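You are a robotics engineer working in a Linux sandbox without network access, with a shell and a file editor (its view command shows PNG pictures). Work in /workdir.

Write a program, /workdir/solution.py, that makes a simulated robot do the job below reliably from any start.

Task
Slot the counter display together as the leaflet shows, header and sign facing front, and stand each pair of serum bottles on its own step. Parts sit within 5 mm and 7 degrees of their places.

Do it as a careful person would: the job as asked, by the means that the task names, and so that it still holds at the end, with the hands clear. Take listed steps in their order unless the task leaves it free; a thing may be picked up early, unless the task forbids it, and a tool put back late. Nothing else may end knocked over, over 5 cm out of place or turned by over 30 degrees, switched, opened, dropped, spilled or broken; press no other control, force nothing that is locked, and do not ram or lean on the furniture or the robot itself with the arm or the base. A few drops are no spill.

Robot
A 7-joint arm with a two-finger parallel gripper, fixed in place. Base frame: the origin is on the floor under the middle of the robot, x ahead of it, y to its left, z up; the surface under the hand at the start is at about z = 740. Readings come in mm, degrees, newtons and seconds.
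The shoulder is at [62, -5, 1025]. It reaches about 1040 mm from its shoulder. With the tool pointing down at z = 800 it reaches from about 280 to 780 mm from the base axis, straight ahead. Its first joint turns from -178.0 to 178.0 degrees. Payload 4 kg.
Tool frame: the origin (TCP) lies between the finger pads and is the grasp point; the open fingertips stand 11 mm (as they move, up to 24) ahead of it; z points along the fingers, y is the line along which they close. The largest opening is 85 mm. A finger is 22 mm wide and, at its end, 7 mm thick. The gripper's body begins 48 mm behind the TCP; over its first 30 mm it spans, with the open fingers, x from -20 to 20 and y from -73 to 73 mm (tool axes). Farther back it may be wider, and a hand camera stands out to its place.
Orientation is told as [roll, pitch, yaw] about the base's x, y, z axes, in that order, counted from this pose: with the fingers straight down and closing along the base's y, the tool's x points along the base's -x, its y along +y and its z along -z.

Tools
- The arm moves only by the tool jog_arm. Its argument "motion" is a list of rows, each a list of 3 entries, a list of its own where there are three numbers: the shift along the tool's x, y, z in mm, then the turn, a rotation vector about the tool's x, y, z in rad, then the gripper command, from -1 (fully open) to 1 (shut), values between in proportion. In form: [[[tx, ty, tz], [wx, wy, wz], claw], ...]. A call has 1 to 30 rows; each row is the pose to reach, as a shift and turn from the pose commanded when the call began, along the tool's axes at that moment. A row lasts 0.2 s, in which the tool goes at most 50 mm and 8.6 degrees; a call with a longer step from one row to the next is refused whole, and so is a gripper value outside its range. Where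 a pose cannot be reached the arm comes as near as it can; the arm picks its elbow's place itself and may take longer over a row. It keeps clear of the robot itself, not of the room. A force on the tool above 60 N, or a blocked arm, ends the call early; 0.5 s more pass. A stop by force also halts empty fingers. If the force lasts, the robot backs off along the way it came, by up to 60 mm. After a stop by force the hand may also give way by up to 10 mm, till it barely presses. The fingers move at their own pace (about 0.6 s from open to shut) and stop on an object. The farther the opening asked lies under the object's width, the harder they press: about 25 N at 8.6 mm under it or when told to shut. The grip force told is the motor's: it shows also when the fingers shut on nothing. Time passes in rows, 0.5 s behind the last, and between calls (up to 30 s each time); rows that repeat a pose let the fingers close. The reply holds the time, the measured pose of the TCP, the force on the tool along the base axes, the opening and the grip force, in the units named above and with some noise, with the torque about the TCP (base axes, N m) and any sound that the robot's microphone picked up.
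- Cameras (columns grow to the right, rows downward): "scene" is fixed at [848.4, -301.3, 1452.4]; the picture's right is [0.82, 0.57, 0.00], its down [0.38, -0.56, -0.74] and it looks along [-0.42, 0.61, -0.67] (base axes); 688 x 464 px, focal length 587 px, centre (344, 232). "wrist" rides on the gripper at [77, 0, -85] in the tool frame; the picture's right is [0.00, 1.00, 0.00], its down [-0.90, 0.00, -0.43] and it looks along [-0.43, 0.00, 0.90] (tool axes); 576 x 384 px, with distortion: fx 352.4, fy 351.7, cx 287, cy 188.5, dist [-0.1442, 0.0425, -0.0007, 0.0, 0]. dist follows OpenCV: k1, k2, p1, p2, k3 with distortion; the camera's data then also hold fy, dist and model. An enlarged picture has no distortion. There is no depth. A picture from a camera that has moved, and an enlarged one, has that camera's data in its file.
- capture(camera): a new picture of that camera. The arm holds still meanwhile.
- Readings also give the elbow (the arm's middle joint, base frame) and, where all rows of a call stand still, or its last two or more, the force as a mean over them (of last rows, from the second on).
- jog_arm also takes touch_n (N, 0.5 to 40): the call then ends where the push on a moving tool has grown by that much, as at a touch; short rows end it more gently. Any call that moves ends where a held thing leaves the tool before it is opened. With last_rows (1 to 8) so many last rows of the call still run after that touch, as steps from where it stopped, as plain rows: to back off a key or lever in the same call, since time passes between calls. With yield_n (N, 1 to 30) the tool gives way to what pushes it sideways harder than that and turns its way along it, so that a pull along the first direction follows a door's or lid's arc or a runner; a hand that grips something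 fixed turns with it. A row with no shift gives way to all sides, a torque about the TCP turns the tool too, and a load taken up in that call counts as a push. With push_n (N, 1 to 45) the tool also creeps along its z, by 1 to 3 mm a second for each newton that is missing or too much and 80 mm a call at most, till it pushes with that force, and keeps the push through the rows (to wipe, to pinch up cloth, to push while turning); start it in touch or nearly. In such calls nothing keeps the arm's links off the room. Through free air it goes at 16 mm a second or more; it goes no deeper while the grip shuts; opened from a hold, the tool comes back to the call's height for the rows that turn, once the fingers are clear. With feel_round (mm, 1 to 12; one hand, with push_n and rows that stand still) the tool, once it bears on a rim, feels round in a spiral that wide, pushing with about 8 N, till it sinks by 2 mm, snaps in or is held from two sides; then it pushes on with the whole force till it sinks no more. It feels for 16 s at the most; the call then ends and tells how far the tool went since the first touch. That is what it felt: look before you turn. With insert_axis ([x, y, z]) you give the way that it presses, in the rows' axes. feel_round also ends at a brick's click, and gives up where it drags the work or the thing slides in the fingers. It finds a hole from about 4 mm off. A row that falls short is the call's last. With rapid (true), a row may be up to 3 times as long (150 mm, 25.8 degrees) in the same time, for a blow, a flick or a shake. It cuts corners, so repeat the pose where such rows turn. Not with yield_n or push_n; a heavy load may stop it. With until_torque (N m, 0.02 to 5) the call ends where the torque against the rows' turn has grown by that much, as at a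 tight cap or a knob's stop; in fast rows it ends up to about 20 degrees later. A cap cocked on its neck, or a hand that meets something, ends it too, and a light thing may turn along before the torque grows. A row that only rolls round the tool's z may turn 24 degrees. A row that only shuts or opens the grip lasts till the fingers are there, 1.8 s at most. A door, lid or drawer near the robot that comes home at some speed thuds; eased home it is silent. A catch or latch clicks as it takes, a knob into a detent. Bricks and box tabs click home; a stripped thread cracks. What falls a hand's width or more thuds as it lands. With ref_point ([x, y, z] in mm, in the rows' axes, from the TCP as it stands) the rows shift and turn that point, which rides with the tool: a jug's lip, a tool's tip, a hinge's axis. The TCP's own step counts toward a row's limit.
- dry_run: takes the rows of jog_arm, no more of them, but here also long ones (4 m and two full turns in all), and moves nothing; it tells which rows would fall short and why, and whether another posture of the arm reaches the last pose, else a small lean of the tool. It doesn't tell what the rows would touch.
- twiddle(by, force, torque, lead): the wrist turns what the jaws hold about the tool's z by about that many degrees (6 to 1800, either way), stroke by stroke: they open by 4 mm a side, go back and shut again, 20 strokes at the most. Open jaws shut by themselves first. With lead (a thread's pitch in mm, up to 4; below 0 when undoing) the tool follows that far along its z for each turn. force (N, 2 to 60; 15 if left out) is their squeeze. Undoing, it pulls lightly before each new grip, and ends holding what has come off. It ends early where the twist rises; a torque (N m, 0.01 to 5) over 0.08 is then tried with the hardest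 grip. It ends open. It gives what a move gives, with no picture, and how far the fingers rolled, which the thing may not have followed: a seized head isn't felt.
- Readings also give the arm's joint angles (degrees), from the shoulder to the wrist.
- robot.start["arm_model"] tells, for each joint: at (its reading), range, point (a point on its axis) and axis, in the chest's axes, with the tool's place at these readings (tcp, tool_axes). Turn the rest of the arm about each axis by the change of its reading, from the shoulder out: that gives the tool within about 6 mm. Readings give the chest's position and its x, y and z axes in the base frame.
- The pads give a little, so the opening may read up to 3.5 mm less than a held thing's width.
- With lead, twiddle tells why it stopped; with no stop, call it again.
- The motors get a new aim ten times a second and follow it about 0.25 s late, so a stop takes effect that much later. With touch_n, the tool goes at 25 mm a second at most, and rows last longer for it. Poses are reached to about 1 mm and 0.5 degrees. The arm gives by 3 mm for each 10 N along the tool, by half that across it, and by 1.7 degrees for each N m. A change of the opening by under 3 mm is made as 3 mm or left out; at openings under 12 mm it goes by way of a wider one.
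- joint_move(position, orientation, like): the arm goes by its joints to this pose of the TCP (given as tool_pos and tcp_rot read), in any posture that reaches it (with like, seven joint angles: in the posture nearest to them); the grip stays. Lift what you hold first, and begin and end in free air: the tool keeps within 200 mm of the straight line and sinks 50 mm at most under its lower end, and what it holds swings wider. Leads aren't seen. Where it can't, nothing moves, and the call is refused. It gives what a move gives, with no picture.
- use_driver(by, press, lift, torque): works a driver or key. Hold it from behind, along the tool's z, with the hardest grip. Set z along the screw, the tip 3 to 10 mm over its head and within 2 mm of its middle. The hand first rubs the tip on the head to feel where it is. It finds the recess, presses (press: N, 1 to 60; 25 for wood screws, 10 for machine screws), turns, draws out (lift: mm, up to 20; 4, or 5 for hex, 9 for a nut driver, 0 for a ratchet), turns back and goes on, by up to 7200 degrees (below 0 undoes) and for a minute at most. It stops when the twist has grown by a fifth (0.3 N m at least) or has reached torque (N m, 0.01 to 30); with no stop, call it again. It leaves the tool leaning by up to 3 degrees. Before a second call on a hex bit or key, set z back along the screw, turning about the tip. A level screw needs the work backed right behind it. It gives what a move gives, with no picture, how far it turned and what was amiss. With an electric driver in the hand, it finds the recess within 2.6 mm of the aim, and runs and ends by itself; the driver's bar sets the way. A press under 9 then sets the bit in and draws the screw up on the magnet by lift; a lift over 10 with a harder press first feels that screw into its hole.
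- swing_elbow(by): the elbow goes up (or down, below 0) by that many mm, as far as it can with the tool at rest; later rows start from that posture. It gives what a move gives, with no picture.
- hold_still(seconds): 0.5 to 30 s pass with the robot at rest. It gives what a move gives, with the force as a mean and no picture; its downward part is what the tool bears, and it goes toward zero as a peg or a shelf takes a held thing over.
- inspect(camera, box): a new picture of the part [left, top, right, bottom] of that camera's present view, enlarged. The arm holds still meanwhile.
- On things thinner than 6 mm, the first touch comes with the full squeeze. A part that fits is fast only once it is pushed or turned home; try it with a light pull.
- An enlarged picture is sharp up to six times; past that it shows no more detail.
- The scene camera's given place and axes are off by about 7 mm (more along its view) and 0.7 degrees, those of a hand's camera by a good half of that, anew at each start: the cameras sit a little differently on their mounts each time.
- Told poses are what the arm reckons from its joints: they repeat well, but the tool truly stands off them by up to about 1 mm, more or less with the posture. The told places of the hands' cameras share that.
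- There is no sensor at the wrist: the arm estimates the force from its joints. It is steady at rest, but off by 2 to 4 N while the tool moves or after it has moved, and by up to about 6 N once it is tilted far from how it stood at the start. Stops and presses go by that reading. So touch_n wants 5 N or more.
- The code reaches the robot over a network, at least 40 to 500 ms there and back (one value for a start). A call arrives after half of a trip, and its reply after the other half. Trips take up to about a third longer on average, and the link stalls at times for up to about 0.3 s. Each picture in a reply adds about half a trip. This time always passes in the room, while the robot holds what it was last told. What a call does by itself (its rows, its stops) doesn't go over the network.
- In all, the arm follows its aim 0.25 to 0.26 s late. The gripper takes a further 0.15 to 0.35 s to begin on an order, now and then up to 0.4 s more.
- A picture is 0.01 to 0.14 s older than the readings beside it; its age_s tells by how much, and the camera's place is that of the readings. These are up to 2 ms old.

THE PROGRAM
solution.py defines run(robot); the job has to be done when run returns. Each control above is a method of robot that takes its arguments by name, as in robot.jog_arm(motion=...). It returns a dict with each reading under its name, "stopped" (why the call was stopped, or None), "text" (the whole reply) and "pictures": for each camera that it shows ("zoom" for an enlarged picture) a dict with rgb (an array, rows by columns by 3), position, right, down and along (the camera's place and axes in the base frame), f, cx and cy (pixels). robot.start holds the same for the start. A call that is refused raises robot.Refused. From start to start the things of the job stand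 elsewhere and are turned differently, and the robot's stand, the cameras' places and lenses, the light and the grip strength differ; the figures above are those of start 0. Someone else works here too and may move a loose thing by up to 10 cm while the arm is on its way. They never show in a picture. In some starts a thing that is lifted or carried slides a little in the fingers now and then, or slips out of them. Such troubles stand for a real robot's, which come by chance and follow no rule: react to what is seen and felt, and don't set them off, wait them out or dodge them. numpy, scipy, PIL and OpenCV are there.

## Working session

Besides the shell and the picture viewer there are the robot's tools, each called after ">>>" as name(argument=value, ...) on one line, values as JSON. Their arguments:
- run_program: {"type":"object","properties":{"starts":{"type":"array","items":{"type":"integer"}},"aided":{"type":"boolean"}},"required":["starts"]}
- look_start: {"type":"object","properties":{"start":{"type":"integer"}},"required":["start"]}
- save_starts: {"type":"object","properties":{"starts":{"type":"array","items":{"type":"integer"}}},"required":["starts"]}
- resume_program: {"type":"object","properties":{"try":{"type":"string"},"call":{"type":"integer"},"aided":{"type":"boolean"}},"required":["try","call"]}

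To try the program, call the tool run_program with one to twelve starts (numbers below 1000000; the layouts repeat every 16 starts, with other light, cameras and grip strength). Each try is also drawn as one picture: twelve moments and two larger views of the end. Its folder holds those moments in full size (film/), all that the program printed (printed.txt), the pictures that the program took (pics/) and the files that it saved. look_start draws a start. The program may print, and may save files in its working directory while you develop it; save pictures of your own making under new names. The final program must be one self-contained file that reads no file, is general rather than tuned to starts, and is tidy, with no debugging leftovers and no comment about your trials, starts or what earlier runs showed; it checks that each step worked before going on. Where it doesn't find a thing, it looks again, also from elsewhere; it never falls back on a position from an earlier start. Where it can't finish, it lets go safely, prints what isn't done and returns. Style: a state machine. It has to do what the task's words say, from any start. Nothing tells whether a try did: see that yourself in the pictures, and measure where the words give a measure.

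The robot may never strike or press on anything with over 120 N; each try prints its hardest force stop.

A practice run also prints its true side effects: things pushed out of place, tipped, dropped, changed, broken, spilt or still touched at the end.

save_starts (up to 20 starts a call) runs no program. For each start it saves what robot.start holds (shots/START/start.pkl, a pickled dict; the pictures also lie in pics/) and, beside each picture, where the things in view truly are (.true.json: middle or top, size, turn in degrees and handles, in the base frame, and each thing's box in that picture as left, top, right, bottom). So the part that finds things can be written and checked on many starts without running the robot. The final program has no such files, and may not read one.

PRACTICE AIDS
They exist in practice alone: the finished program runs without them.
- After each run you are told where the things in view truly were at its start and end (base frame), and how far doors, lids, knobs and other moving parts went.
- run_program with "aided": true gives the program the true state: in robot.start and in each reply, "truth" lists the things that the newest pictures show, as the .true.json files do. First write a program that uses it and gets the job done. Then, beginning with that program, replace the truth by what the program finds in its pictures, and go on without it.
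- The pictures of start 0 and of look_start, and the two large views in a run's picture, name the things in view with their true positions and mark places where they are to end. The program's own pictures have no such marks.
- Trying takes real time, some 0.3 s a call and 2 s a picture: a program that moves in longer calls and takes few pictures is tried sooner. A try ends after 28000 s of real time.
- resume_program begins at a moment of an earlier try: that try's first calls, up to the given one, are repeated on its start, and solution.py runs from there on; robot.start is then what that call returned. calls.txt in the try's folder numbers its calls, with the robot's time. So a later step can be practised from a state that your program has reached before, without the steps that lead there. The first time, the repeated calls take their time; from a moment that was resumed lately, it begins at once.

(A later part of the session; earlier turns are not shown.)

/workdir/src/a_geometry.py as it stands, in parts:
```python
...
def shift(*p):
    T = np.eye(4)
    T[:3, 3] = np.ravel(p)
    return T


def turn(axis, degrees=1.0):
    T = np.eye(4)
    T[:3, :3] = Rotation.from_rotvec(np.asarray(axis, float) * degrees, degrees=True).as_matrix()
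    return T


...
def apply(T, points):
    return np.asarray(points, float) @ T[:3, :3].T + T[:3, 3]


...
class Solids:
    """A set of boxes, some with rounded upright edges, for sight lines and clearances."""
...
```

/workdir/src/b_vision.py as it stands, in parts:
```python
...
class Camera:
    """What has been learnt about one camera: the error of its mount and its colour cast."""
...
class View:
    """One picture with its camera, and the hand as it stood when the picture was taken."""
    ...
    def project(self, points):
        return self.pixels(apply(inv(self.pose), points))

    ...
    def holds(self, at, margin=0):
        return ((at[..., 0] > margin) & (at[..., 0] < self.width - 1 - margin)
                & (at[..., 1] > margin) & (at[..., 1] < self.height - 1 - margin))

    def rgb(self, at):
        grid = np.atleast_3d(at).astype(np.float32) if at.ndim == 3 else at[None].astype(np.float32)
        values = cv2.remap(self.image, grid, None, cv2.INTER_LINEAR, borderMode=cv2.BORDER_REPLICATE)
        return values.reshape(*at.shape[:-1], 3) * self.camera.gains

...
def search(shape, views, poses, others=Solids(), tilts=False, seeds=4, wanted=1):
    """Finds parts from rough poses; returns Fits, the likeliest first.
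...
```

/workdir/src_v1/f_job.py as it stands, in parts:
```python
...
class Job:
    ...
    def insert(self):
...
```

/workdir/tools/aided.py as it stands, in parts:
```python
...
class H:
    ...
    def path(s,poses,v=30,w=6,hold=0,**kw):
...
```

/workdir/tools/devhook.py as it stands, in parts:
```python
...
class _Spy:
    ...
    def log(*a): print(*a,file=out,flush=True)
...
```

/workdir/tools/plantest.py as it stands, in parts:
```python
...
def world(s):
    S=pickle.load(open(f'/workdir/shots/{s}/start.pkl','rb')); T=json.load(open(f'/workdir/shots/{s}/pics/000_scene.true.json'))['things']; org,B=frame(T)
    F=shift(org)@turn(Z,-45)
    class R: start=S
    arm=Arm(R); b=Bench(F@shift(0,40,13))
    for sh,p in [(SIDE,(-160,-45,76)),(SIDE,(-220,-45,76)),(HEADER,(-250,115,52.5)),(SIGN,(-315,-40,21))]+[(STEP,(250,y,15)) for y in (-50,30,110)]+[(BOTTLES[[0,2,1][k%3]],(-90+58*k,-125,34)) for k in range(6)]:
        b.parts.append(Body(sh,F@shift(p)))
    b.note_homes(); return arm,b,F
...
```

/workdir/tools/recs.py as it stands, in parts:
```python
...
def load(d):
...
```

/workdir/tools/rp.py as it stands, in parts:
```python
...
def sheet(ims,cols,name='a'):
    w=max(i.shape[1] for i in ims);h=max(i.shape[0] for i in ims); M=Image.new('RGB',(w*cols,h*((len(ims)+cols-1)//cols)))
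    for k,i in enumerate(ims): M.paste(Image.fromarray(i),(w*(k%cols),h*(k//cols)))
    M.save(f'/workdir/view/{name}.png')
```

```bash
cd /workdir && cat src/f_job.py
```

```text
from e_plan import *


# ------------------------------------------------------------------ the job

IN_HAND = (3, 0.8, 8, 0.5, 8, 0.5)      # how a part may sit off in the fingers, along the tool's axes
TOUCH = 9.0                             # N
# Where the camera looks (in the plinth's frame) and how the hand is turned: yaw, lean, side tilt.
LOOKOUTS = [((-20, -40), 0, 15, 5), ((-250, -30), 0, 25, 10), ((-190, -20), -90, 35, 0),
            ((0, -40), -90, 10, 0), ((180, -40), -90, 25, 0), ((200, -40), -180, 15, -10),
            ((-40, -40), -180, 20, 0)]
# Where to try a part, round the measured place, when it doesn't go in.
PROBES = [(0, 0), (0, 0), (1.2, 1.2), (-1.2, -1.2), (1.2, -1.2), (-1.2, 1.2), (2.4, 2.4), (-2.4, -2.4)]
MOST_PICKS, MOST_SEARCHES = 6, 14


class State(Enum):
    SURVEY = auto()     # find the plinth and every part
    CHOOSE = auto()     # take the next empty seat, and a part and a grasp for it
    APPROACH = auto()   # go to the part and look whether it is still there
    GRASP = auto()
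    CARRY = auto()
    AIM = auto()        # measure the part in the hand and its place
    INSERT = auto()
    RELEASE = auto()
    VERIFY = auto()
    RECOVER = auto()    # a move was stopped
    SEARCH = auto()     # something isn't where it was thought to be
    REVIEW = auto()     # look the finished display over
    STOP = auto()


class Interrupted(Exception):
    """A move was stopped before its end."""


class Stuck(Exception):
    """The job can't go on."""


class Job:
    def __init__(self, robot):
        self.robot = robot
        self.arm = Arm(robot)
        self.eyes = Eyes(self.arm)
        self.planner = Planner(self.arm)
        self.bench = self.seat = self.plan = None
        self.held = None            # the Grasp of the part in the hand, as last measured
        self.done = {}              # the part in each filled seat
        self.probes = []
        self.counts = Counter()
        self.state = State.SURVEY

    def run(self):
        try:
            while self.state is not State.STOP:
                try:
                    self.state = getattr(self, self.state.name.lower())()
                except (Interrupted, self.robot.Refused):
                    self.count("stopped moves", 12)
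                    self.state = State.RECOVER
        except Stuck as reason:
            print("Stopped:", reason)
        self.finish()

    def count(self, what, most):
        self.counts[what] += 1
        if self.counts[what] > most:
            raise Stuck("too many " + what)

    # -------------------------------------------------------------- moving and looking

    def move(self, poses, speed=1.0, **options):
        if not self.arm.follow(poses, speed, **options):
            miss = offset(self.arm.pose, poses[-1])
            if norm(miss[:3]) > 4 or norm(miss[3:]) > 2 or self.held and not self.holding():
                raise Interrupted

    def holding(self):
        return abs(self.arm.width - self.held.width) < max(2.5, 0.15 * self.held.width)

    def travel(self, goal):
        points = hand_points(round(self.arm.width))
        if self.held:
            points = np.r_[points, apply(inv(self.held.pose), self.plan.part.shape.points)]
        if self.bench:
            obstacles = self.bench.obstacles()
        else:
            obstacles = Solids.box((-1500, 1500), (-1500, 1500), (0, BOARD_LEVEL + 170))
        poses, rooms = self.planner.route(goal, points, obstacles)
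        self.move(poses, np.clip(rooms / 35, 0.3, 0.8 if self.held else 1))

    def viewpoint(self, frame, lookout, distance):
        (x, y), yaw, lean, tilt = lookout
        attitude = frame @ turn(X, lean) @ turn(Y, tilt) @ turn(Z, yaw) @ DOWN
        return self.arm.lean(self.eyes.facing(apply(frame, (x, y, 20)), attitude, distance), slack=10)[0]

    def look_from(self, frame, lookout, distance=420):
        self.travel(self.viewpoint(frame, lookout, distance))
        return self.eyes.look("wrist")

    def facing_robot(self, point):
        """A frame on the board at this point whose y leads away from the robot."""
        return shift(*point[:2], BOARD_LEVEL) @ turn(Z, heading(self.arm.outward(point)) - 90)

    def board_zooms(self):
        return [self.eyes.zoom(apply(self.bench.frame, Solids.box(xs, (-200, 120), (0, 100)).surface(400)))
                for xs in ((-400, 60), (-110, 400))]

    def close_views(self, part):
        """A picture from the wrist, and an enlarged one of the part and what it stands on."""
        points = part.points
        if self.bench.solids([part]).clearance(points) < 50 and part.shape is not STEP:
            points = np.r_[points, place(part.pose) + np.eye(3) * 70, place(part.pose) - np.eye(3) * 70]
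        return [self.eyes.look("wrist"), self.eyes.zoom(points)]

    # -------------------------------------------------------------- the states

    def survey(self):
        self.arm.grip(85)
        scene = self.eyes.first["scene"].pose
        middle = place(scene) + scene[:3, 2] * (BOARD_LEVEL - place(scene)[2]) / scene[2, 2]
        for swing in (0, 25, -25, 50, -50):
            frame = self.facing_robot(apply(turned_about(self.arm.shoulder, Z, swing), middle))
            overhead = self.viewpoint(frame, ((0, 0), -45, 20, 0), 480)
            rise = np.clip(place(overhead)[2] - place(self.arm.pose)[2], 0, 150)
            self.arm.follow([self.arm.lean(shift(Z * rise) @ self.arm.pose)[0]])
            self.arm.unwind(overhead)
            first = self.eyes.look("wrist")
            first.camera.balance(first.brightest(), BRIGHTEST_RGB)
            rough = find_plinth(first)
            if rough is None:
                rough = find_plinth(self.eyes.look("scene"))
            if rough is None:
                continue
            frame = shift(*place(rough)[:2], BOARD_LEVEL) @ turn(Z, heading(rough[:3, 0]))
            if frame[:3, 1] @ self.arm.outward(place(frame)) < 0:
                frame = frame @ HALF_TURN
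            self.bench = take_stock([first] + [self.look_from(frame, lookout) for lookout in LOOKOUTS], rough)
            if self.bench:
                correct_scene_camera(self.bench, self.board_zooms())
                return State.CHOOSE
        raise Stuck("the plinth wasn't found")

    def choose(self):
        bench = self.bench
        for seat, part in list(self.done.items()):
            laden = any(seat in other.on for other in self.done)
            if part not in bench.parts or not laden and bench.occupant(seat, 5, 7) is not part:
                del self.done[seat]
        for seat in SEATS:
            if seat not in self.done and bench.occupant(seat):
                self.done[seat] = bench.occupant(seat)
        self.seat = next((seat for seat in SEATS if seat not in self.done), None)
        if self.seat is None:
            return State.REVIEW
        parts = [part for part in bench.parts if part.shape is self.seat.shape and part not in self.done.values()]
        in_the_way = [part for part in parts if norm(place(part.pose) - place(bench.seat_pose(self.seat))) < 40]
        parts = in_the_way or sorted(parts, key=lambda part: norm(place(part.pose) - self.arm.shoulder))
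        for part in parts:
            self.plan = self.planner.plan(bench, part, self.seat)
            if self.plan:
                return State.APPROACH
        self.count(f"looks for a way to take the {self.seat.name}", 3)
        return State.SEARCH

    def approach(self):
        plan, part = self.plan, self.plan.part
        self.count(f"tries at the {self.seat.name}", 2 * MOST_PICKS)
        self.arm.grip(plan.grasp.opening)
        self.travel(self.planner.before(self.planner.held_over(plan.source, plan.grasp, 0)[0]))
        before = part.pose
        tilt = 1.5 if part.shape in RAILS else 0.3
        play = Play([part], (5, 5, 0.7, tilt, tilt, 0 if part.shape.round else 4))
        if not convincing(part.shape, self.bench.follow_up(self.close_views(part), [play])[part]):
            self.bench.parts.remove(part)
            return State.SEARCH
        if norm(place(part.pose) - place(before)) > 8:
            return State.CHOOSE
        plan.source.pose = part.pose @ inv(before) @ plan.source.pose
        return State.GRASP

    def grasp(self):
        plan, arm = self.plan, self.arm
        self.count(f"grasps of the {self.seat.name}", MOST_PICKS)
        T = self.planner.held_over(plan.source, plan.grasp, 0)[0]
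        near = arm.lean(T @ shift(0, 0, -4))[0]
        self.move([self.planner.before(T), between(self.planner.before(T), T, 0.2)], 0.4)
        if arm.follow([near], 0.3, touch_n=2 * TOUCH) or norm(place(arm.pose) - place(near)) < 4:
            arm.settle(T)
            arm.grip(0)
            self.held = replace(plan.grasp, cost=0)
            if self.holding():
                self.bench.parts.remove(plan.part)
                self.move(self.column(plan.source, 0, plan.source.depth + 4), 0.15)
                self.probes = list(PROBES)
                return State.CARRY
            self.held = None
            arm.grip(plan.grasp.opening)
        self.move([self.planner.before(arm.pose)], 0.5)
        return State.SEARCH

    def column(self, spot, start, end):
        """Poses that take the held part from one height over a spot to another."""
        heights = np.linspace(start, end, int(abs(end - start) / 4) + 2)[1:]
        return [self.planner.held_over(spot, self.held, height)[0] for height in heights]

    def carry(self):
        target = self.plan.target
        self.travel(self.planner.held_over(target, self.held, target.depth + HOVER)[0])
        return State.AIM

    def aim(self):
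        part, tool = self.plan.part, self.arm.pose
        if not self.holding():
            raise Interrupted
        part.pose = tool @ inv(self.held.pose)
        views = self.close_views(part)
        others = self.bench.solids()
        slips = [shift(0, 0, slide) @ turned_about((0, 0, 12), Y, turned)
                 for slide in (0, 6, 12) for turned in (0, 6, -6, 13, -13)]
        fits = [fit_one(part.shape, tool @ slip @ inv(self.held.pose), views, IN_HAND, others, (5, *NEAR), tool)
                for slip in slips]
        part.pose = max(fits, key=lambda fit: fit.merit).pose
        fits = self.bench.follow_up(views, [Play([part], IN_HAND, tool)])
        self.held = replace(self.held, pose=inv(part.pose) @ tool)
        seat = self.seat if self.plan.target.name else None
        if seat and not convincing(PLINTH, fits[self.bench.plinth]):
            self.count("looks for the plinth", 5)
            self.bench.relocate([self.look_from(self.bench.frame, LOOKOUTS[3]), *self.board_zooms()])
        if seat:
            goal = self.bench.goal(seat)
            self.plan.target = replace(goal, pose=nearest_twin(part.shape, goal.pose, self.plan.target.pose))
        target = self.plan.target
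        hover, _ = self.planner.held_over(target, self.held, target.depth + HOVER)
        if self.planner.access(target, self.held, self.held.release, self.bench.obstacles())[1] is None:
            return self.replan(self.seat)
        if norm(offset(self.arm.pose, hover)[3:]) > 4 or norm((place(hover) - place(self.arm.pose))[:2]) > 8:
            self.count(f"corrections of the {self.seat.name}", 10)
            return State.CARRY
        return State.INSERT

    def replan(self, seat):
        """Finds another way for the part in the hand, to its seat or to a spot to set it down."""
        self.count("changes of plan", 10)
        plan = self.planner.plan(self.bench, self.plan.part, seat, self.held)
        if not plan:
            raise Stuck(f"no way to put the {self.plan.part.shape.name} down")
        self.plan, self.probes = plan, list(PROBES)
        return State.CARRY

    def insert(self):
        arm, target = self.arm, self.plan.target
        spot = replace(target, pose=shift(self.bench.frame[:3, :2] @ self.probes.pop(0)) @ target.pose)
        entry = self.column(spot, spot.depth + HOVER, spot.depth + 3)
        self.move(entry, 0.3)
        arm.settle(entry[-1])
        seated, lean = self.planner.held_over(spot, self.held, 0)
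        bottom, wedged = place(seated)[2], spot.wedges_at(lean)
        left = spot.depth + 3
        for _ in range(4):
            through = arm.follow(self.column(spot, left, -2.5), 0.12, touch_n=TOUCH)
            left, before = place(arm.pose)[2] - bottom, left
            if not self.holding():
                raise Interrupted
            if left < 2.4 + 1.2 * wedged:
                return State.RELEASE
            if through or before - left < 1:
                break
        self.move(self.column(spot, left, spot.depth + HOVER), 0.25)
        return State.AIM if self.probes else self.replan(None)

    def release(self):
        arm, part = self.arm, self.plan.part
        held, self.held = self.held, None
        part.pose = self.plan.target.pose
        self.bench.parts.append(part)
        arm.grip(held.release)
        self.move([self.planner.before(arm.pose)], 0.4)
        return State.VERIFY

    def verify(self):
        part = self.plan.part
        play = Play([part], (3, 3, 3, 4, 4, 0 if part.shape.round else 2))
        if convincing(part.shape, self.bench.follow_up(self.close_views(part), [play])[part]):
            return State.CHOOSE
        self.bench.parts.remove(part)
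        return State.SEARCH

    def recover(self):
        arm = self.arm
        self.arm.follow([arm.pose], rest=2)
        if self.held and not self.holding():
            self.held = None
        arm.follow([arm.lean(shift(0, 0, 30) @ arm.pose)[0]], 0.3, touch_n=2 * TOUCH)
        arm.reading = self.robot.swing_elbow(by=100)
        if self.bench is None:
            return State.SURVEY
        return State.CARRY if self.held else State.SEARCH

    def search(self):
        self.count("searches", MOST_SEARCHES)
        bench = self.bench
        self.arm.grip(85) if bench.obstacles().clearance(apply(self.arm.pose, hand_points(85))) > 5 else None
        focus = apply(inv(bench.frame), place(self.arm.pose))[:2]
        views = []
        for lookout in sorted(LOOKOUTS, key=lambda lookout: norm(lookout[0] - focus)):
            views.append(self.look_from(bench.frame, lookout))
            if len(views) == 1:
                self.arm.grip(85)
            if len(views) in (3, len(LOOKOUTS)) and bench.recount(views + self.board_zooms()):
                break
        return State.CHOOSE

    def review(self):
        self.arm.grip(30)
        views = [self.look_from(self.bench.frame, LOOKOUTS[k]) for k in (0, 6)]
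        self.bench.recount(views + [self.eyes.zoom(np.concatenate([body.points for body in self.bench.mounted()]))])
        if all(self.bench.occupant(seat, 5, 7) for seat in SEATS):
            return State.STOP
        self.count("reviews", 3)
        return State.CHOOSE

    def finish(self):
        """Sets down what the hand still holds, takes the hand clear and tells what isn't done."""
        arm = self.arm
        try:
            if self.held and self.holding():
                arm.follow([arm.lean(shift(0, 0, -300) @ arm.pose)[0]], 0.3, touch_n=TOUCH)
                arm.grip(self.held.release)
                arm.follow([self.planner.before(arm.pose)], 0.4)
            self.held = None
            if self.bench and place(arm.pose)[2] < self.bench.level + 260:
                self.look_from(self.bench.frame, LOOKOUTS[3])
        except (Interrupted, self.robot.Refused):
            print("The hand couldn't be taken clear.")
        undone = [seat.name for seat in SEATS if not (self.bench and self.bench.occupant(seat, 5, 7))]
        print("Not done: " + ", ".join(undone) if undone else "The display stands complete.")


def run(robot):
    Job(robot).run()
```

```bash
cd /workdir && cat tools/rp.py tools/devhook.py tools/build.py tools/lg.py && ls tools && ls -d runs/* 2>/dev/null | tail -15; ls
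```

```text
"""Offline replay helpers: r=Run('013_start4'); job=r.job(call[,state]); r.view(job,call)."""
import sys,glob,pickle,types,time,os
sys.path.insert(0,'/workdir/tools'); import build
S=types.ModuleType('S'); sys.modules['S']=S; exec(compile(build.source(True),'/workdir/solution.py','exec'),S.__dict__)
globals().update({k:v for k,v in S.__dict__.items() if not k.startswith('__')})
from PIL import Image
np.set_printoptions(suppress=True,precision=2,linewidth=170)
class Diverged(Exception): pass
class Run:
    Refused=type('Refused',(Exception,),{})
    def __init__(s,name):
        s.d=glob.glob(f'/workdir/runs/{name}*')[0] if '_' not in name else f'/workdir/runs/{name}'
        s.rec=pickle.load(open(s.d+'/calls.pkl','rb')); s.n=0
        s.snaps=pickle.load(open(s.d+'/snaps.pkl','rb')) if os.path.exists(s.d+'/snaps.pkl') else []
        fs=sorted(glob.glob(s.d+'/pics/*.png'),key=lambda f:int(os.path.basename(f).split('_')[0]))
        calls=[n for n,c in enumerate(s.rec) if n and c[2] and c[2]['pictures']]
        s.files={n:[f] for n,f in zip(calls[::-1],fs[::-1])}; s.files[0]=fs[:2]
        s.start=s.reply(0)
    def reply(s,n):
        r=dict(s.rec[n][2]); P={}
        for k,p in r['pictures'].items():
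            f=[q for q in s.files.get(n,[]) if q.endswith(k+'.png')]
            P[k]={**p,'rgb':np.array(Image.open(f[0]).convert('RGB')) if f else np.full((464,688,3) if k=='scene' else (384,576,3),128,np.uint8)}
        r['pictures']=P; return r
    def take(s,kind):
        """next recorded reply of this kind; moves may be split differently"""
        if kind=='jog_arm':
            if s.n+1<len(s.rec) and s.rec[s.n+1][0]==kind: s.n+=1
            return s.reply(max(k for k in range(s.n+1) if s.rec[k][0] in('jog_arm','start')))
        s.n+=1
        while s.rec[s.n][0]=='jog_arm': s.n+=1; s.cur.arm.reading=s.reply(s.n-1)
        if s.rec[s.n][0]!=kind: raise Diverged((s.n,kind))
        return s.reply(s.n)
    def jog_arm(s,**k): return s.take('jog_arm')
    def capture(s,**k): return s.take('capture')
    def inspect(s,**k): return s.take('inspect')
    def job(s,call=0,state=None):
        job=s.cur=Job(s); s.n=call
        if call or state: restore(job,[q for q in s.snaps if q[0]==call and state in(None,q[1])][0][2])
        return job
    def view(s,job,n):
        job.arm.reading=s.reply(max(k for k in range(n+1) if s.rec[k][0] in('jog_arm','start') and s.rec[k][2]))
        (k,p),=s.reply(n)['pictures'].items()
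        return job.eyes.view(p,'wrist' if k=='wrist' else 'scene')
    def truth(s,n): return s.rec[n][2].get('truth')
def overlay(view,bodies,others=Solids(),s=1,hand=True):
    im=cv2.resize(np.clip(view.image*view.camera.gains*1.2,0,255).astype(np.uint8),None,fx=s,fy=s,interpolation=cv2.INTER_CUBIC)
    if hand:
        cs,_=cv2.findContours(cv2.resize((~view.clear).astype(np.uint8),None,fx=s,fy=s),cv2.RETR_LIST,cv2.CHAIN_APPROX_NONE); cv2.drawContours(im,cs,-1,(255,0,255),1)
    for b in bodies:
        m=match_edges(b.shape,b.pose,view,Solids.join([others]+[o.solids for o in bodies if o is not b]),1.2)
        if m is None: continue
        ok=(m[4]>.25)&(abs(m[2])<.5+2*m[3])
        for p,o in zip(view.project(m[0]),ok): cv2.circle(im,tuple(np.round(((p+.5)*s-.5)*16).astype(int)),14,(0,255,0) if o else (255,0,0),-1,cv2.LINE_AA,4)
    return im
def sheet(ims,cols,name='a'):
    w=max(i.shape[1] for i in ims);h=max(i.shape[0] for i in ims); M=Image.new('RGB',(w*cols,h*((len(ims)+cols-1)//cols)))
    for k,i in enumerate(ims): M.paste(Image.fromarray(i),(w*(k%cols),h*(k//cols)))
    M.save(f'/workdir/view/{name}.png')
import pickle as _pk, time as _tm, traceback as _tb, io as _io, base64 as _b64, zlib as _zl
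_SHAPES={s.name:s for s in [PLINTH,SIDE,STEP,HEADER,SIGN,*BOTTLES]}
class _P(_pk.Pickler):
    def persistent_id(s,o):
        if isinstance(o,Shape): return ('shape',o.name)
        if isinstance(o,Spot):
            for k,q in enumerate(SEATS):
                if q is o: return ('seat',k)
        if isinstance(o,type) and globals().get(o.__name__) is o and o.__module__==Job.__module__: return ('cls',o.__name__)
class _U(_pk.Unpickler):
    def persistent_load(s,p): return _SHAPES[p[1]] if p[0]=='shape' else SEATS[p[1]] if p[0]=='seat' else globals()[p[1]]
def snapshot(job):
    d={k:v for k,v in job.__dict__.items() if k not in('robot','arm','eyes','planner','state') and not callable(v)}
    f=_io.BytesIO(); _P(f).dump((d,{k:c.__dict__ for k,c in job.eyes.cameras.items()},job.arm.claw,{k:v for k,v in job.arm.reading.items() if k not in('pictures','truth','text')})); return f.getvalue()
def restore(job,blob):
    d,cams,claw,reading=_U(_io.BytesIO(blob)).load(); job.__dict__.update(d)
    for g in (job.held,job.plan and job.plan.grasp):
        if g and 'release' not in g.__dict__: g.release=GRASPS[job.plan.part.shape][0].release
    pass; job.arm.claw=claw; job.arm.reading=reading
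    for k,c in cams.items(): job.eyes.cameras[k].__dict__.update(c)
class _Spy:
    def __init__(s,robot,log,start=None):
        s.r=robot; s.start=start or robot.start; s.Refused=robot.Refused; s.rec=[('start',{},s.strip(s.start))]; s.log=log; s.truth=robot.start.get('truth',[]); s.clock=0; s.snaps=[]
    def strip(s,r): return {**r,'pictures':{k:{a:b for a,b in p.items() if a!='rgb'} for k,p in r.get('pictures',{}).items()}}
    def __getattr__(s,n):
        def f(**k):
            try: r=getattr(s.r,n)(**k)
            except s.Refused as e: s.log('   REFUSED',e); s.rec.append((n,k,None)); raise
            s.rec.append((n,k,s.strip(r))); s.clock=r.get('clock',s.clock)
            if r.get('truth'): s.truth=r['truth']
            ex=[l for l in r['text'].split('\n') if l.startswith('heard')]
            if r['stopped'] and not (k.get('touch_n')==TOUCH and 'as much as was ask' in r['stopped']) or ex: s.log('   !',len(s.rec)-1,str(r['stopped'])[:70],ex,'F',r.get('ft_force'),'w',r.get('width'))
            return r
        return f
def instrument(job,spy,log):
    f1=lambda v:'('+' '.join(f'{x:.1f}' for x in np.ravel(v))+')'
    def terr(b):
        T=[t for t in spy.truth if b.shape.name.split()[-1] in t['name']]
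        if not T: return ''
        t=min(T,key=lambda t:norm(t['centre']-place(b.pose))); R=turn(Z,45)[:3,:3]
        return f" err{f1(R@(place(b.pose)-t['centre']))} tilt {angle(b.pose[:3,2],Z):.0f}/{t['tilt']}"
    last={}
    fu=Bench.follow_up
    def follow_up(self,*a,**k):
        last['fits']=fu(self,*a,**k); return last['fits']
    Bench.follow_up=follow_up
    def wrap_(name):
        h=getattr(job,name)
        def g():
            t=_tm.process_time(); n0=len(spy.rec)-1; h0=job.held; nxt=None
            spy.snaps.append((n0,name,snapshot(job)))
            if UNTIL and name=='approach' and job.seat.name.endswith(UNTIL): return State.STOP
            try: nxt=h(); return nxt
            finally:
                x=''; b=job.bench; p=job.plan
                try:
                    fs=lambda q: f" fit {last['fits'][q].seen:.0f}/{last['fits'][q].support:.2f}"
                    if name in('survey','search','review') and b: x='missing '+str([s.name for s in b.missing()])+' '+' '.join(f"{q.shape.name[:4]}{f1(apply(inv(b.frame),place(q.pose)))}t{angle(q.pose[:3,2],Z):.0f}" for q in b.parts if name=='search' and (not any(b.occupant(s) is q for s in SEATS)) and not any(norm(place(q.pose)-place(hm.pose))<4 for hm in b.homes))+terr(b.plinth)
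                    if name=='choose' and nxt is State.APPROACH: x=f"{job.seat.name} cost {p.cost:.1f} to '{p.target.name}' lean {job.planner.held_over(p.source,p.grasp,p.source.depth)[1]} {job.planner.held_over(p.target,p.grasp,p.target.depth)[1]} tilt {angle((p.source.pose@p.grasp.pose)[:3,2],-Z):.0f}"
                    if name=='approach': x=fs(p.part)+terr(p.part)
                    if name=='grasp': x=f'w {job.arm.width}'
                    if name=='aim' and job.held: x=f"slip{f1(offset(np.eye(4),inv(job.held.pose)@h0.pose))}"+fs(p.part)+terr(p.part)+' | base'+fs(b.plinth)+terr(b.plinth)
                    if name=='insert' and job.held: x=f"stops {[round(float(c[2]['tool_pos'][2]-place(job.planner.held_over(p.target,job.held,0)[0])[2]),1) for c in spy.rec[n0+1:] if c[2] and c[2]['stopped']]} left {place(job.arm.pose)[2]-place(job.planner.held_over(p.target,job.held,0)[0])[2]:.1f} F{f1(job.arm.reading['ft_force'])} probes {len(job.probes)}"
                    if name=='verify': m=misfit(p.part.shape,p.part.pose,b.seat_pose(job.seat) if p.target.name else p.target.pose); x=f"misfit{f1(m[0])} {m[1]:.1f}"+fs(p.part)+terr(p.part)
                except Exception as e: x='logerr '+repr(e)
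                if name not in('carry','release') or nxt is None: log(f"{n0} {spy.clock:.0f}s {name}>{nxt.name.lower() if nxt else 'EXC'} {x}"+(f" cpu{_tm.process_time()-t:.0f}" if _tm.process_time()-t>8 else ''))
        setattr(job,name,g)
    for s in State:
        if s is not State.STOP: wrap_(s.name.lower())
def blank(start):
    for k,p in start['pictures'].items(): p['rgb']=np.full((464,688,3) if k=='scene' else (384,576,3),128,np.uint8)
    return start
RESUME=None
UNTIL=None
def run(robot):
    out=open('log.txt','w')
    def log(*a): print(*a,file=out,flush=True)
    start=None
    if RESUME: start,n0,name,blob=_pk.loads(_zl.decompress(_b64.b64decode(RESUME))); blank(start)
    spy=_Spy(robot,log,start)
    try:
        job=Job(spy)
        if RESUME:
            restore(job,blob); spy.rec+=[('skip',{},None)]*n0; job.state=State[name.upper()]
        instrument(job,spy,log); job.run()
    except Exception: log(_tb.format_exc()); print('crash')
    finally: _pk.dump(spy.rec,open('calls.pkl','wb')); _pk.dump(spy.snaps,open('snaps.pkl','wb'))
"""build.py [dev] [RUN CALL [STATE]]: dev adds the hook; RUN CALL embeds a snapshot for resume_program."""
import sys,re,glob,pickle,zlib,base64
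def source(dev):
    out=''
    for p in sorted(glob.glob('/workdir/src/[a-f]_*.py'))+['/workdir/tools/devhook.py']*dev:
        s=re.sub(r'\Afrom [a-z]_\w+ import \*\n\n\n','',open(p).read())
        out+=(s if not out else '\n\n'+s)
    return out
if __name__=='__main__':
    out=source(len(sys.argv)>1)
    if len(sys.argv)>3:
        d=glob.glob(f'/workdir/runs/{sys.argv[2]}*')[0]; start=pickle.load(open(d+'/calls.pkl','rb'))[0][2]
        s=[s for s in pickle.load(open(d+'/snaps.pkl','rb')) if s[0]==int(sys.argv[3])][0]
        name=sys.argv[4] if len(sys.argv)>4 else s[1]
        out=out.replace('RESUME=None','RESUME=%r'%base64.b64encode(zlib.compress(pickle.dumps((start,s[0],name,s[2])))))
    import os
    if os.environ.get('UNTIL'): out=out.replace('UNTIL=None','UNTIL=%r'%os.environ['UNTIL'])
    open('/workdir/solution.py','w').write(out)
"""lg.py RUNPREFIX: only the unusual lines of each log, and the end state against the truth."""
import sys,glob,re,pickle,numpy as np
NORMAL={'survey>choose','choose>approach','approach>grasp','grasp>carry','aim>insert','insert>release','verify>choose','choose>review','review>stop'}
for d in sorted(glob.glob(f'/workdir/runs/{sys.argv[1]}*'),key=lambda d:int(d.split('start')[1])):
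    L=open(d+'/log.txt').read().split('\n'); print('==',d.split('/')[-1],'layout',int(d.split('start')[1])%16,L[-2].split()[1] if len(L)>1 and len(L[-2].split())>1 else '',open(d+'/printed.txt').read().strip()[:200])
    seat=''; n=0
    for l in L:
        w=l.split()
        if not w: continue
        m=re.search(r'choose>approach (.*?) cost',l)
        if m: seat=m.group(1)
        odd=len(w)<3 or w[2] not in NORMAL or "missing ['" in l or "to ''" in l
        m=re.search(r'slip\(([^)]*)\)',l)
        if m and max(map(abs,map(float,m.group(1).split())))>3.5: odd=True
        m=re.search(r'misfit\(([^)]*)\) ([\d.]+)',l)
        if m and (np.linalg.norm(list(map(float,m.group(1).split())))>3 or float(m.group(2))>3): odd=True
        m=re.search(r'fit (\d+)/([\d.]+)',l)
        if m and float(m.group(2))<(.4 if 'bottle' in seat else .55): odd=True
        if odd:
            n+=1
            if n<=int(sys.argv[2] if len(sys.argv)>2 else 14): print('  ',seat[:12].ljust(12),l[:175])
aided.py
anom.py
base.py
build.py
cal0.py
col.py
collect.py
dev.py
devhook.py
ed.py
lg.py
log.txt
mont.py
plantest.py
r1.py
recs.py
rp.py
setup2.py
t1.py
tab.py
vt.py
x0.npy
runs/013_start106
runs/013_start107
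runs/013_start108
runs/014_start105
runs/015_start106
runs/016_start108
runs/016_start109
runs/016_start110
runs/016_start111
runs/016_start113
runs/016_start114
runs/016_start115
runs/016_start116
runs/016_start121
runs/016_start122
pics
runs
shots
solution.py
src
src_v1
start0
tools
view
```

```bash
cd /workdir && ls runs/016_start121 runs/016_start121/film | head -30; ls runs/016_start121/pics | sed -n 1,200p | tr '\n' ' ' | cut -c1-1500; grep -n "search" runs/016_start1{15,21,22}/log.txt | head -20
```

```text
runs/016_start121:
calls.pkl
calls.txt
film
film.png
log.txt
pics
printed.txt
snaps.pkl
solution.py

runs/016_start121/film:
00_0s.png
01_45s.png
02_64s.png
03_91s.png
04_119s.png
05_142s.png
06_180s.png
07_220s.png
08_278s.png
09_346s.png
10_425s.png
11_512s.png
000_scene.json 000_scene.png 000_wrist.json 000_wrist.png 005_wrist.json 005_wrist.png 007_wrist.json 007_wrist.png 009_wrist.json 009_wrist.png 012_wrist.json 012_wrist.png 014_wrist.json 014_wrist.png 016_wrist.json 016_wrist.png 019_wrist.json 019_wrist.png 021_wrist.json 021_wrist.png 022_zoom.json 022_zoom.png 024_zoom.json 024_zoom.png 028_wrist.json 028_wrist.png 029_zoom.json 029_zoom.png 041_wrist.json 041_wrist.png 042_zoom.json 042_zoom.png 051_wrist.json 051_wrist.png 052_zoom.json 052_zoom.png 056_wrist.json 056_wrist.png 057_zoom.json 057_zoom.png 068_wrist.json 068_wrist.png 069_zoom.json 069_zoom.png 079_wrist.json 079_wrist.png 080_zoom.json 080_zoom.png 084_wrist.json 084_wrist.png 085_zoom.json 085_zoom.png 095_wrist.json 095_wrist.png 096_zoom.json 096_zoom.png 106_wrist.json 106_wrist.png 107_zoom.json 107_zoom.png 110_wrist.json 110_wrist.png 111_zoom.json 111_zoom.png 122_wrist.json 122_wrist.png 123_zoom.json 123_zoom.png 132_wrist.json 132_wrist.png 133_zoom.json 133_zoom.png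 137_wrist.json 137_wrist.png 138_zoom.json 138_zoom.png 153_wrist.json 153_wrist.png 157_wrist.json 157_wrist.png 159_wrist.json 159_wrist.png 160_zoom.json 160_zoom.png 161_zoom.json 161_zoom.png 165_wrist.json 165_wrist.png 166_zoom.json 166_zoom.png 176_wrist.json 176_wrist.png 177_zoom.json 177_zoom.png 186_wrist.json 186_wrist.png 187_zoom.json 187_zoom.png 192_wrist.json 192_wrist.png 193_zoom.json 193_zoom.png 208_wrist.json 208_wrist.png 211_wrist.json 211_wrist.png 214_w
runs/016_start115/log.txt:25:102 217s recover>search 
runs/016_start115/log.txt:26:105 232s search>choose missing []  err(2.6 -1.2 -1.4) tilt 0/0 cpu9
runs/016_start115/log.txt:94:365 681s recover>search 
runs/016_start115/log.txt:95:368 703s search>choose missing [] sign(-41.1 -92.6 45.1)t1 err(2.3 -1.3 -1.3) tilt 0/0
runs/016_start115/log.txt:96:378 703s choose>search 
runs/016_start115/log.txt:97:378 726s search>choose missing [] sign(-41.0 -92.6 45.0)t1 err(2.6 -1.4 -1.5) tilt 0/0
runs/016_start115/log.txt:98:388 726s choose>search 
runs/016_start115/log.txt:99:388 749s search>choose missing [] sign(-40.6 -92.9 46.1)t1 err(2.6 -1.5 -1.2) tilt 0/0
runs/016_start115/log.txt:100:398 749s choose>search 
runs/016_start115/log.txt:101:398 772s search>choose missing [] sign(-40.5 -93.0 46.7)t1 err(2.5 -1.5 -0.9) tilt 0/0
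runs/016_start121/log.txt:31:124 195s recover>search 
runs/016_start121/log.txt:32:127 206s search>choose missing []  err(0.7 0.1 -1.0) tilt 0/0 cpu10
runs/016_start121/log.txt:44:173 281s recover>search 
runs/016_start121/log.txt:45:176 293s search>choose missing [] head(184.2 155.4 49.8)t7 err(1.0 0.3 -0.9) tilt 0/0 cpu10
runs/016_start121/log.txt:47:186 313s approach>search  fit 332/0.34 err(436.8 102.7 36.4) tilt 7/101
runs/016_start121/log.txt:48:190 352s search>choose missing ['header']  err(0.7 0.3 -0.5) tilt 0/0 cpu29
runs/016_start121/log.txt:49:210 352s choose>search 
runs/016_start121/log.txt:50:210 406s search>choose missing ['header']  err(0.7 0.5 -0.5) tilt 0/0 cpu28
runs/016_start121/log.txt:51:230 406s choose>search 
runs/016_start121/log.txt:52:230 458s search>choose missing ['header']  err(0.7 0.4 -0.5) tilt 0/0 cpu28
```

View /workdir/start0/pics/000_scene.png

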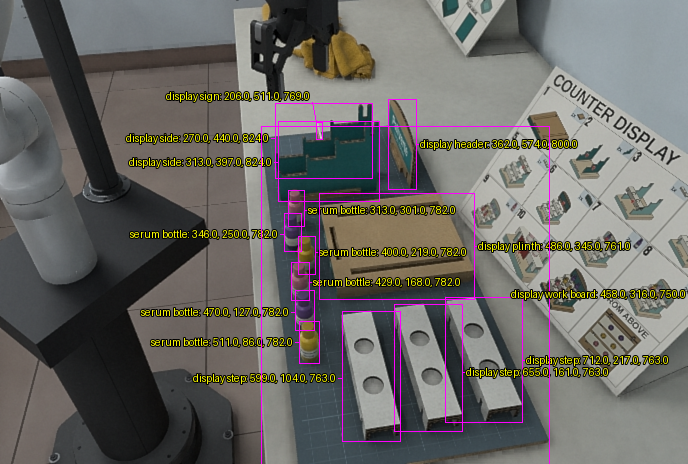

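```bash
cd /workdir && python -c "
from PIL import Image
import glob
fs=['runs/016_start121/film/11_512s.png',sorted(glob.glob('runs/016_start122/film/11*'))[0]]
fs+=['runs/016_start121/pics/208_wrist.png','runs/016_start121/pics/211_wrist.png']
ims=[Image.open(f).convert('RGB') for f in fs]
print([i.size for i in ims])
M=Image.new('RGB',(1376,464+384))
for k,i in enumerate(ims): M.paste(i.resize((688,464)) if k<2 else i,((k%2)*688,(k//2)*464))
M.save('view/a.png')"
```

```text
[(640, 400), (640, 400), (576, 384), (576, 384)]
```

View /workdir/view/a.png

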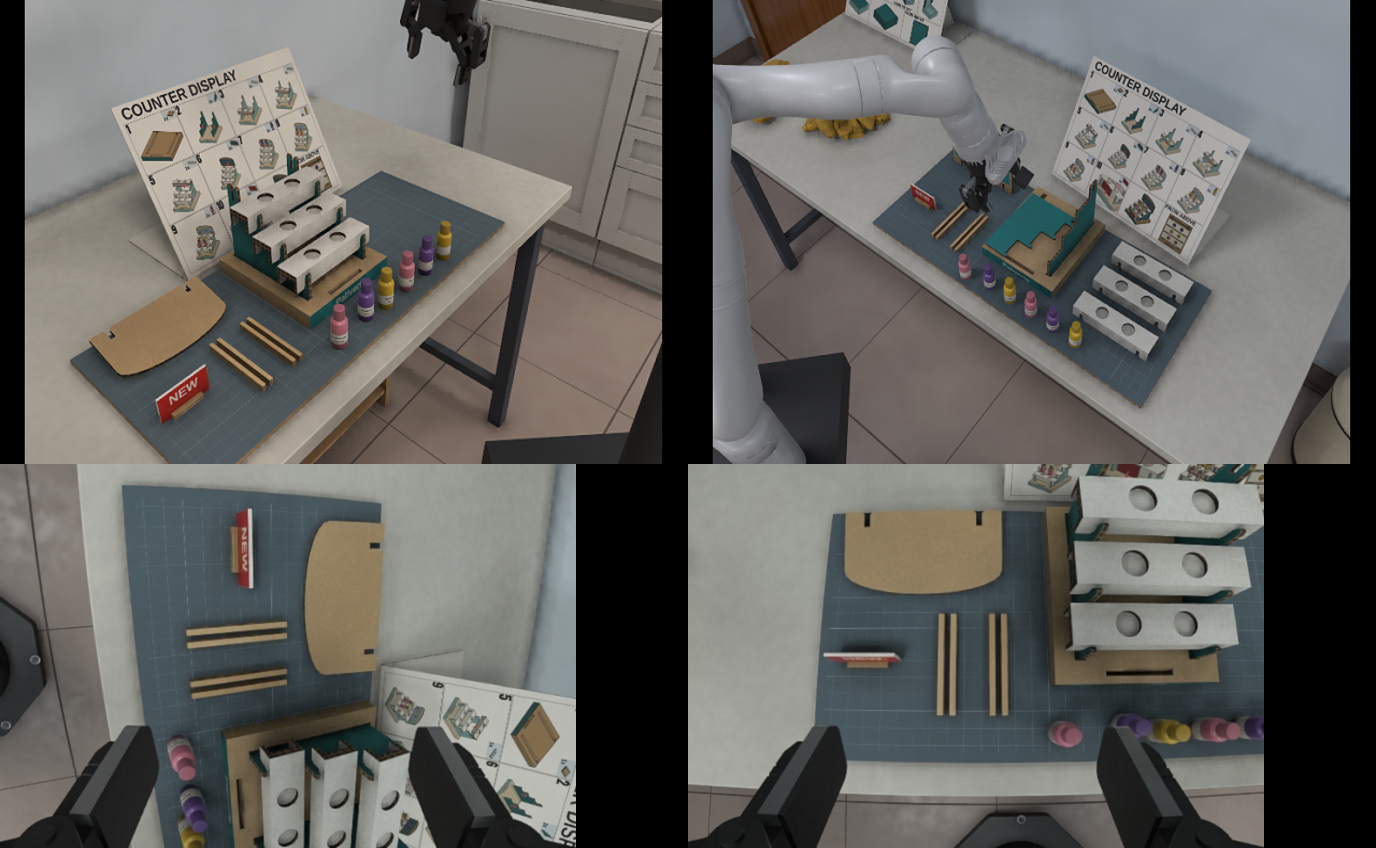

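```bash
cd /workdir && python - <<'E'
import glob,re
n=0
for d in sorted(glob.glob('runs/*')):
    try: L=open(d+'/log.txt').read().split('\n')
    except: continue
    if not any('survey>' in l for l in L): continue
    n+=1; seat=''; out=[]; picks=0
    for l in L:
        m=re.search(r'choose>approach (.*?) cost',l)
        if m: seat=m.group(1)
        if 'grasp>carry' in l: picks+=1
        if '>EXC' in l: out.append(seat+':'+l.split()[2][:5])
    print(d[5:],picks,out,end=' | ')
print(n)
E
grep -h -A3 ">EXC" runs/016_start1{15,21,22}/log.txt | cut -c1-200 | head -30
```

```text
012_start0 13 [] | 013_start101 13 [] | 013_start102 13 [] | 013_start103 4 ['middle step:choos'] | 013_start104 12 ['middle step:carry', 'header:grasp'] | 013_start105 11 ['header:grasp'] | 013_start106 11 ['header:grasp'] | 013_start107 13 [] | 013_start108 0 [':surve', ':surve', ':surve', ':surve', ':surve', ':surve', ':surve', ':surve', ':surve', ':surve', ':surve', ':surve', ':surve'] | 016_start108 13 [] | 016_start109 13 [] | 016_start110 13 [] | 016_start111 13 [] | 016_start113 13 [] | 016_start114 13 [] | 016_start115 15 ['middle step:carry', 'sign:carry', 'sign:choos'] | 016_start116 15 ['right purple bottle:carry', 'left pink bottle:carry'] | 016_start121 7 ['top step:carry', 'header:carry', 'header:choos'] | 016_start122 2 ['left side:carry', 'left side:choos'] | 19
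101 213s carry>EXC 
102 217s recover>search 
105 232s search>choose missing []  err(2.6 -1.2 -1.4) tilt 0/0 cpu9
115 232s choose>approach middle step cost 1.6 to 'middle step' lean 0.0 0.0 tilt 1
--
364 676s carry>EXC 
365 681s recover>search 
368 703s search>choose missing [] sign(-41.1 -92.6 45.1)t1 err(2.3 -1.3 -1.3) tilt 0/0
378 703s choose>search 
--
408 772s choose>EXC 
--
123 191s carry>EXC 
124 195s recover>search 
127 206s search>choose missing []  err(0.7 0.1 -1.0) tilt 0/0 cpu10
137 206s choose>approach top step cost 3.5 to 'top step' lean 4.0 0.25 tilt 10
--
172 277s carry>EXC 
173 281s recover>search 
176 293s search>choose missing [] head(184.2 155.4 49.8)t7 err(1.0 0.3 -0.9) tilt 0/0 cpu10
186 293s choose>approach header cost 5.6 to 'header' lean 0.0 9.5 tilt 14
--
270 512s choose>EXC 
--
54 108s carry>EXC 
55 113s recover>search 
58 131s search>choose missing [] side(-20.2 -11.1 28.8)t90 err(-1.7 -0.6 -2.9) tilt 0/0
68 131s choose>search 
--
98 194s choose>EXC 
```

```bash
cd /workdir && ls shots | tr '\n' ' '; ls shots/0 shots/0/pics; python - <<'E'
import json,glob
f=glob.glob('shots/0/pics/*scene.true.json')[0]
t=json.load(open(f)); t=t if isinstance(t,list) else t.get('things',t)
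for x in t: print({k:v for k,v in x.items() if k!='box'})
E
```

```text
0 1 10 11 12 13 14 15 16 17 18 19 2 20 21 22 23 24 25 26 27 28 29 3 30 31 4 5 6 7 8 9 shots/0:
pics
start.pkl

shots/0/pics:
000_scene.json
000_scene.png
000_scene.true.json
000_wrist.json
000_wrist.png
000_wrist.true.json
{'name': 'display side', 'centre': [313.0, 397.0, 824.0], 'size': [6.0, 184.0, 152.0], 'yaw': -45.0, 'tilt': 0, 'foot_top_z': [748.0, 900.0]}
{'name': 'display side', 'centre': [270.0, 440.0, 824.0], 'size': [6.0, 184.0, 152.0], 'yaw': -45.0, 'tilt': 0, 'foot_top_z': [748.0, 900.0]}
{'name': 'display step', 'centre': [712.0, 217.0, 763.0], 'size': [184.0, 44.0, 30.0], 'yaw': -45.0, 'tilt': 0, 'foot_top_z': [748.0, 778.0]}
{'name': 'serum bottle', 'centre': [429.0, 168.0, 782.0], 'size': [26.0, 26.0, 68.0], 'yaw': -20.0, 'tilt': 0, 'foot_top_z': [748.0, 816.0]}
{'name': 'serum bottle', 'centre': [313.0, 301.0, 782.0], 'size': [26.0, 26.0, 68.0], 'yaw': -23.0, 'tilt': 0, 'foot_top_z': [748.0, 816.0]}
{'name': 'display step', 'centre': [655.0, 161.0, 763.0], 'size': [184.0, 44.0, 30.0], 'yaw': -45.0, 'tilt': 0, 'foot_top_z': [748.0, 778.0]}
{'name': 'serum bottle', 'centre': [511.0, 86.0, 782.0], 'size': [26.0, 26.0, 68.0], 'yaw': 30.0, 'tilt': 0, 'foot_top_z': [748.0, 816.0]}
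{'name': 'serum bottle', 'centre': [400.0, 219.0, 782.0], 'size': [26.0, 26.0, 68.0], 'yaw': -45.0, 'tilt': 0, 'foot_top_z': [748.0, 816.0]}
{'name': 'display step', 'centre': [599.0, 104.0, 763.0], 'size': [184.0, 44.0, 30.0], 'yaw': -45.0, 'tilt': 0, 'foot_top_z': [748.0, 778.0]}
{'name': 'serum bottle', 'centre': [346.0, 250.0, 782.0], 'size': [26.0, 26.0, 68.0], 'yaw': -70.0, 'tilt': 0, 'foot_top_z': [748.0, 816.0]}
{'name': 'serum bottle', 'centre': [470.0, 127.0, 782.0], 'size': [26.0, 26.0, 68.0], 'yaw': 5.0, 'tilt': 0, 'foot_top_z': [748.0, 816.0]}
{'name': 'display header', 'centre': [362.0, 574.0, 800.0], 'size': [196.0, 6.0, 105.0], 'yaw': -45.0, 'tilt': 0, 'foot_top_z': [748.0, 853.0]}
{'name': 'display sign', 'centre': [206.0, 511.0, 769.0], 'size': [80.0, 4.0, 42.0], 'yaw': -45.0, 'tilt': 0, 'foot_top_z': [748.0, 790.0]}
{'name': 'display plinth', 'centre': [486.0, 345.0, 761.0], 'size': [200.0, 222.0, 26.0], 'yaw': -45.0, 'tilt': 0, 'foot_top_z': [748.0, 774.0]}
{'name': 'display work board', 'centre': [458.0, 316.0, 750.0], 'size': [760.0, 320.0, 20.0], 'yaw': -45.0, 'tilt': 0, 'foot_top_z': [740.0, 760.0]}
```

```bash
cd /workdir && mv src src_new && cp -r src_v1 src && cat > /tmp/leaf.py <<'E'
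import sys; sys.path.insert(0,'tools')
from rp import *
import json
ims=[]
for s in range(16):
    st=pickle.load(open(f'shots/{s}/start.pkl','rb')); p=st['pictures']['scene']
    t=json.load(open(f'shots/{s}/pics/000_scene.true.json')); t=t if isinstance(t,list) else t['things']
    pl=[x for x in t if 'plinth' in x['name']][0]
    F=shift(*pl['centre'][:2],748)@turn(Z,-45)
    v=View(p,Camera(),Solids())
    # rectify the table plane
    xs=np.arange(-800,800,4.); ys=np.arange(560,-320,-4.)
    P=np.stack([*np.meshgrid(xs,ys),np.full((len(ys),len(xs)),-8.)],-1)
    at=v.project(apply(F,P.reshape(-1,3))).reshape(len(ys),len(xs),2)
    im=np.clip(v.rgb(at)*v.holds(at)[...,None],0,255).astype(np.uint8).copy()
    for x in range(-600,601,200): cv2.line(im,((x+800)//4,100),((x+800)//4,112),(255,0,0),1)
    cv2.line(im,(0,(560-135)//4),(400,(560-135)//4),(255,0,255),1)
    cv2.putText(im,str(s),(4,16),0,.6,(0,255,0),2)
    ims.append(im)
sheet(ims,4)
E
python /tmp/leaf.py; rm -r src; mv src_new src
```

```text
Traceback (most recent call last):
  File "/tmp/leaf.py", line 8, in <module>
    pl=[x for x in t if 'plinth' in x['name']][0]
       ~~~~~~~~~~~~~~~~~~~~~~~~~~~~~~~~~~~~~~~^^^
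IndexError: list index out of range
```

View /workdir/view/a.png

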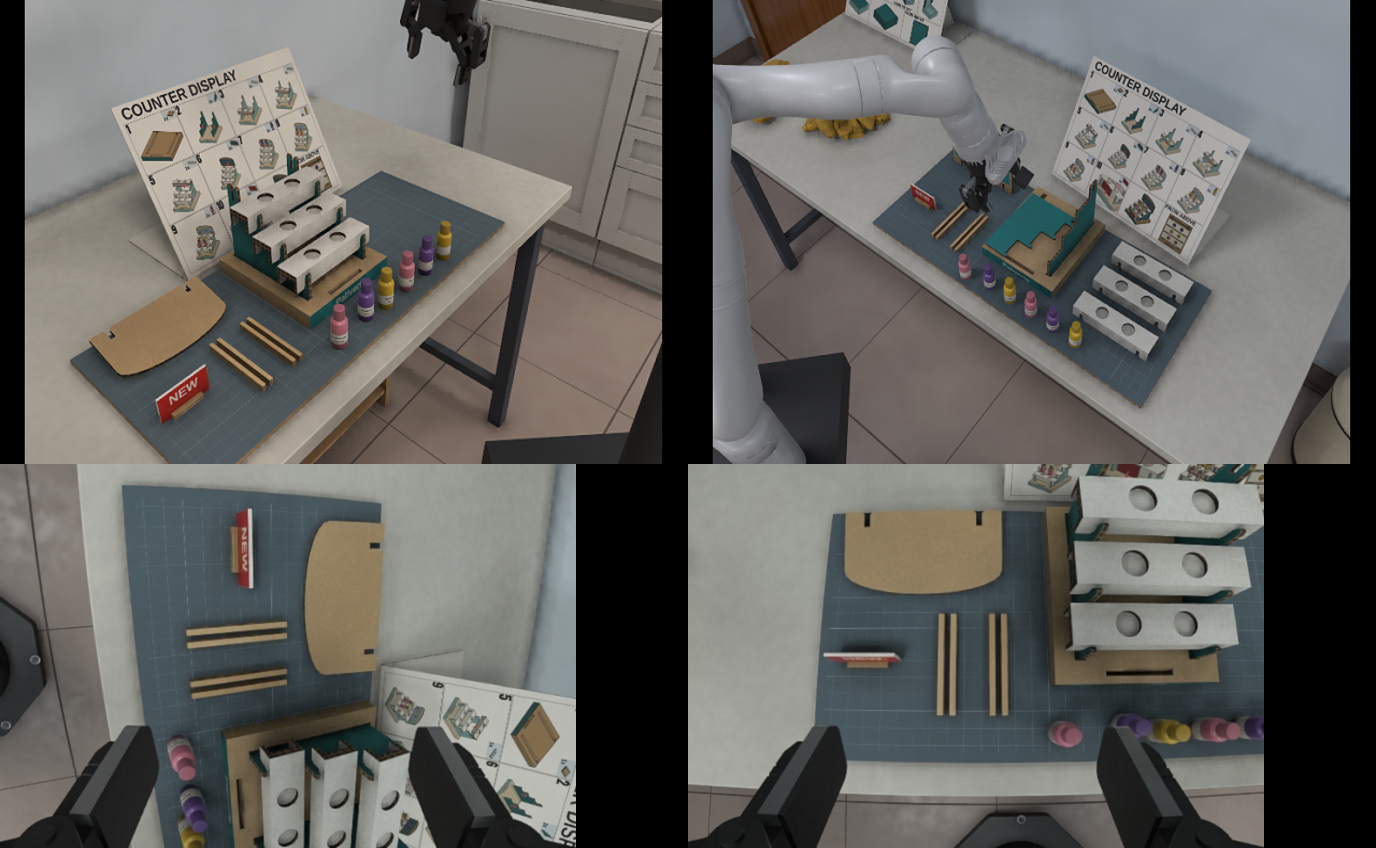

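```bash
cd /workdir && mv src src_new && cp -r src_v1 src && sed -i "s/    pl=\[x for x in t if 'plinth' in x\['name'\]\]\[0\]/    pl=[x for x in t if 'board' in x['name']]\n    if not pl: continue\n    pl=pl[0]/; s/@turn(Z,-45)$/@turn(Z,-45)@shift(0,40,0)/" /tmp/leaf.py && python /tmp/leaf.py; rm -r src; mv src_new src
```

```text
(no output)
```

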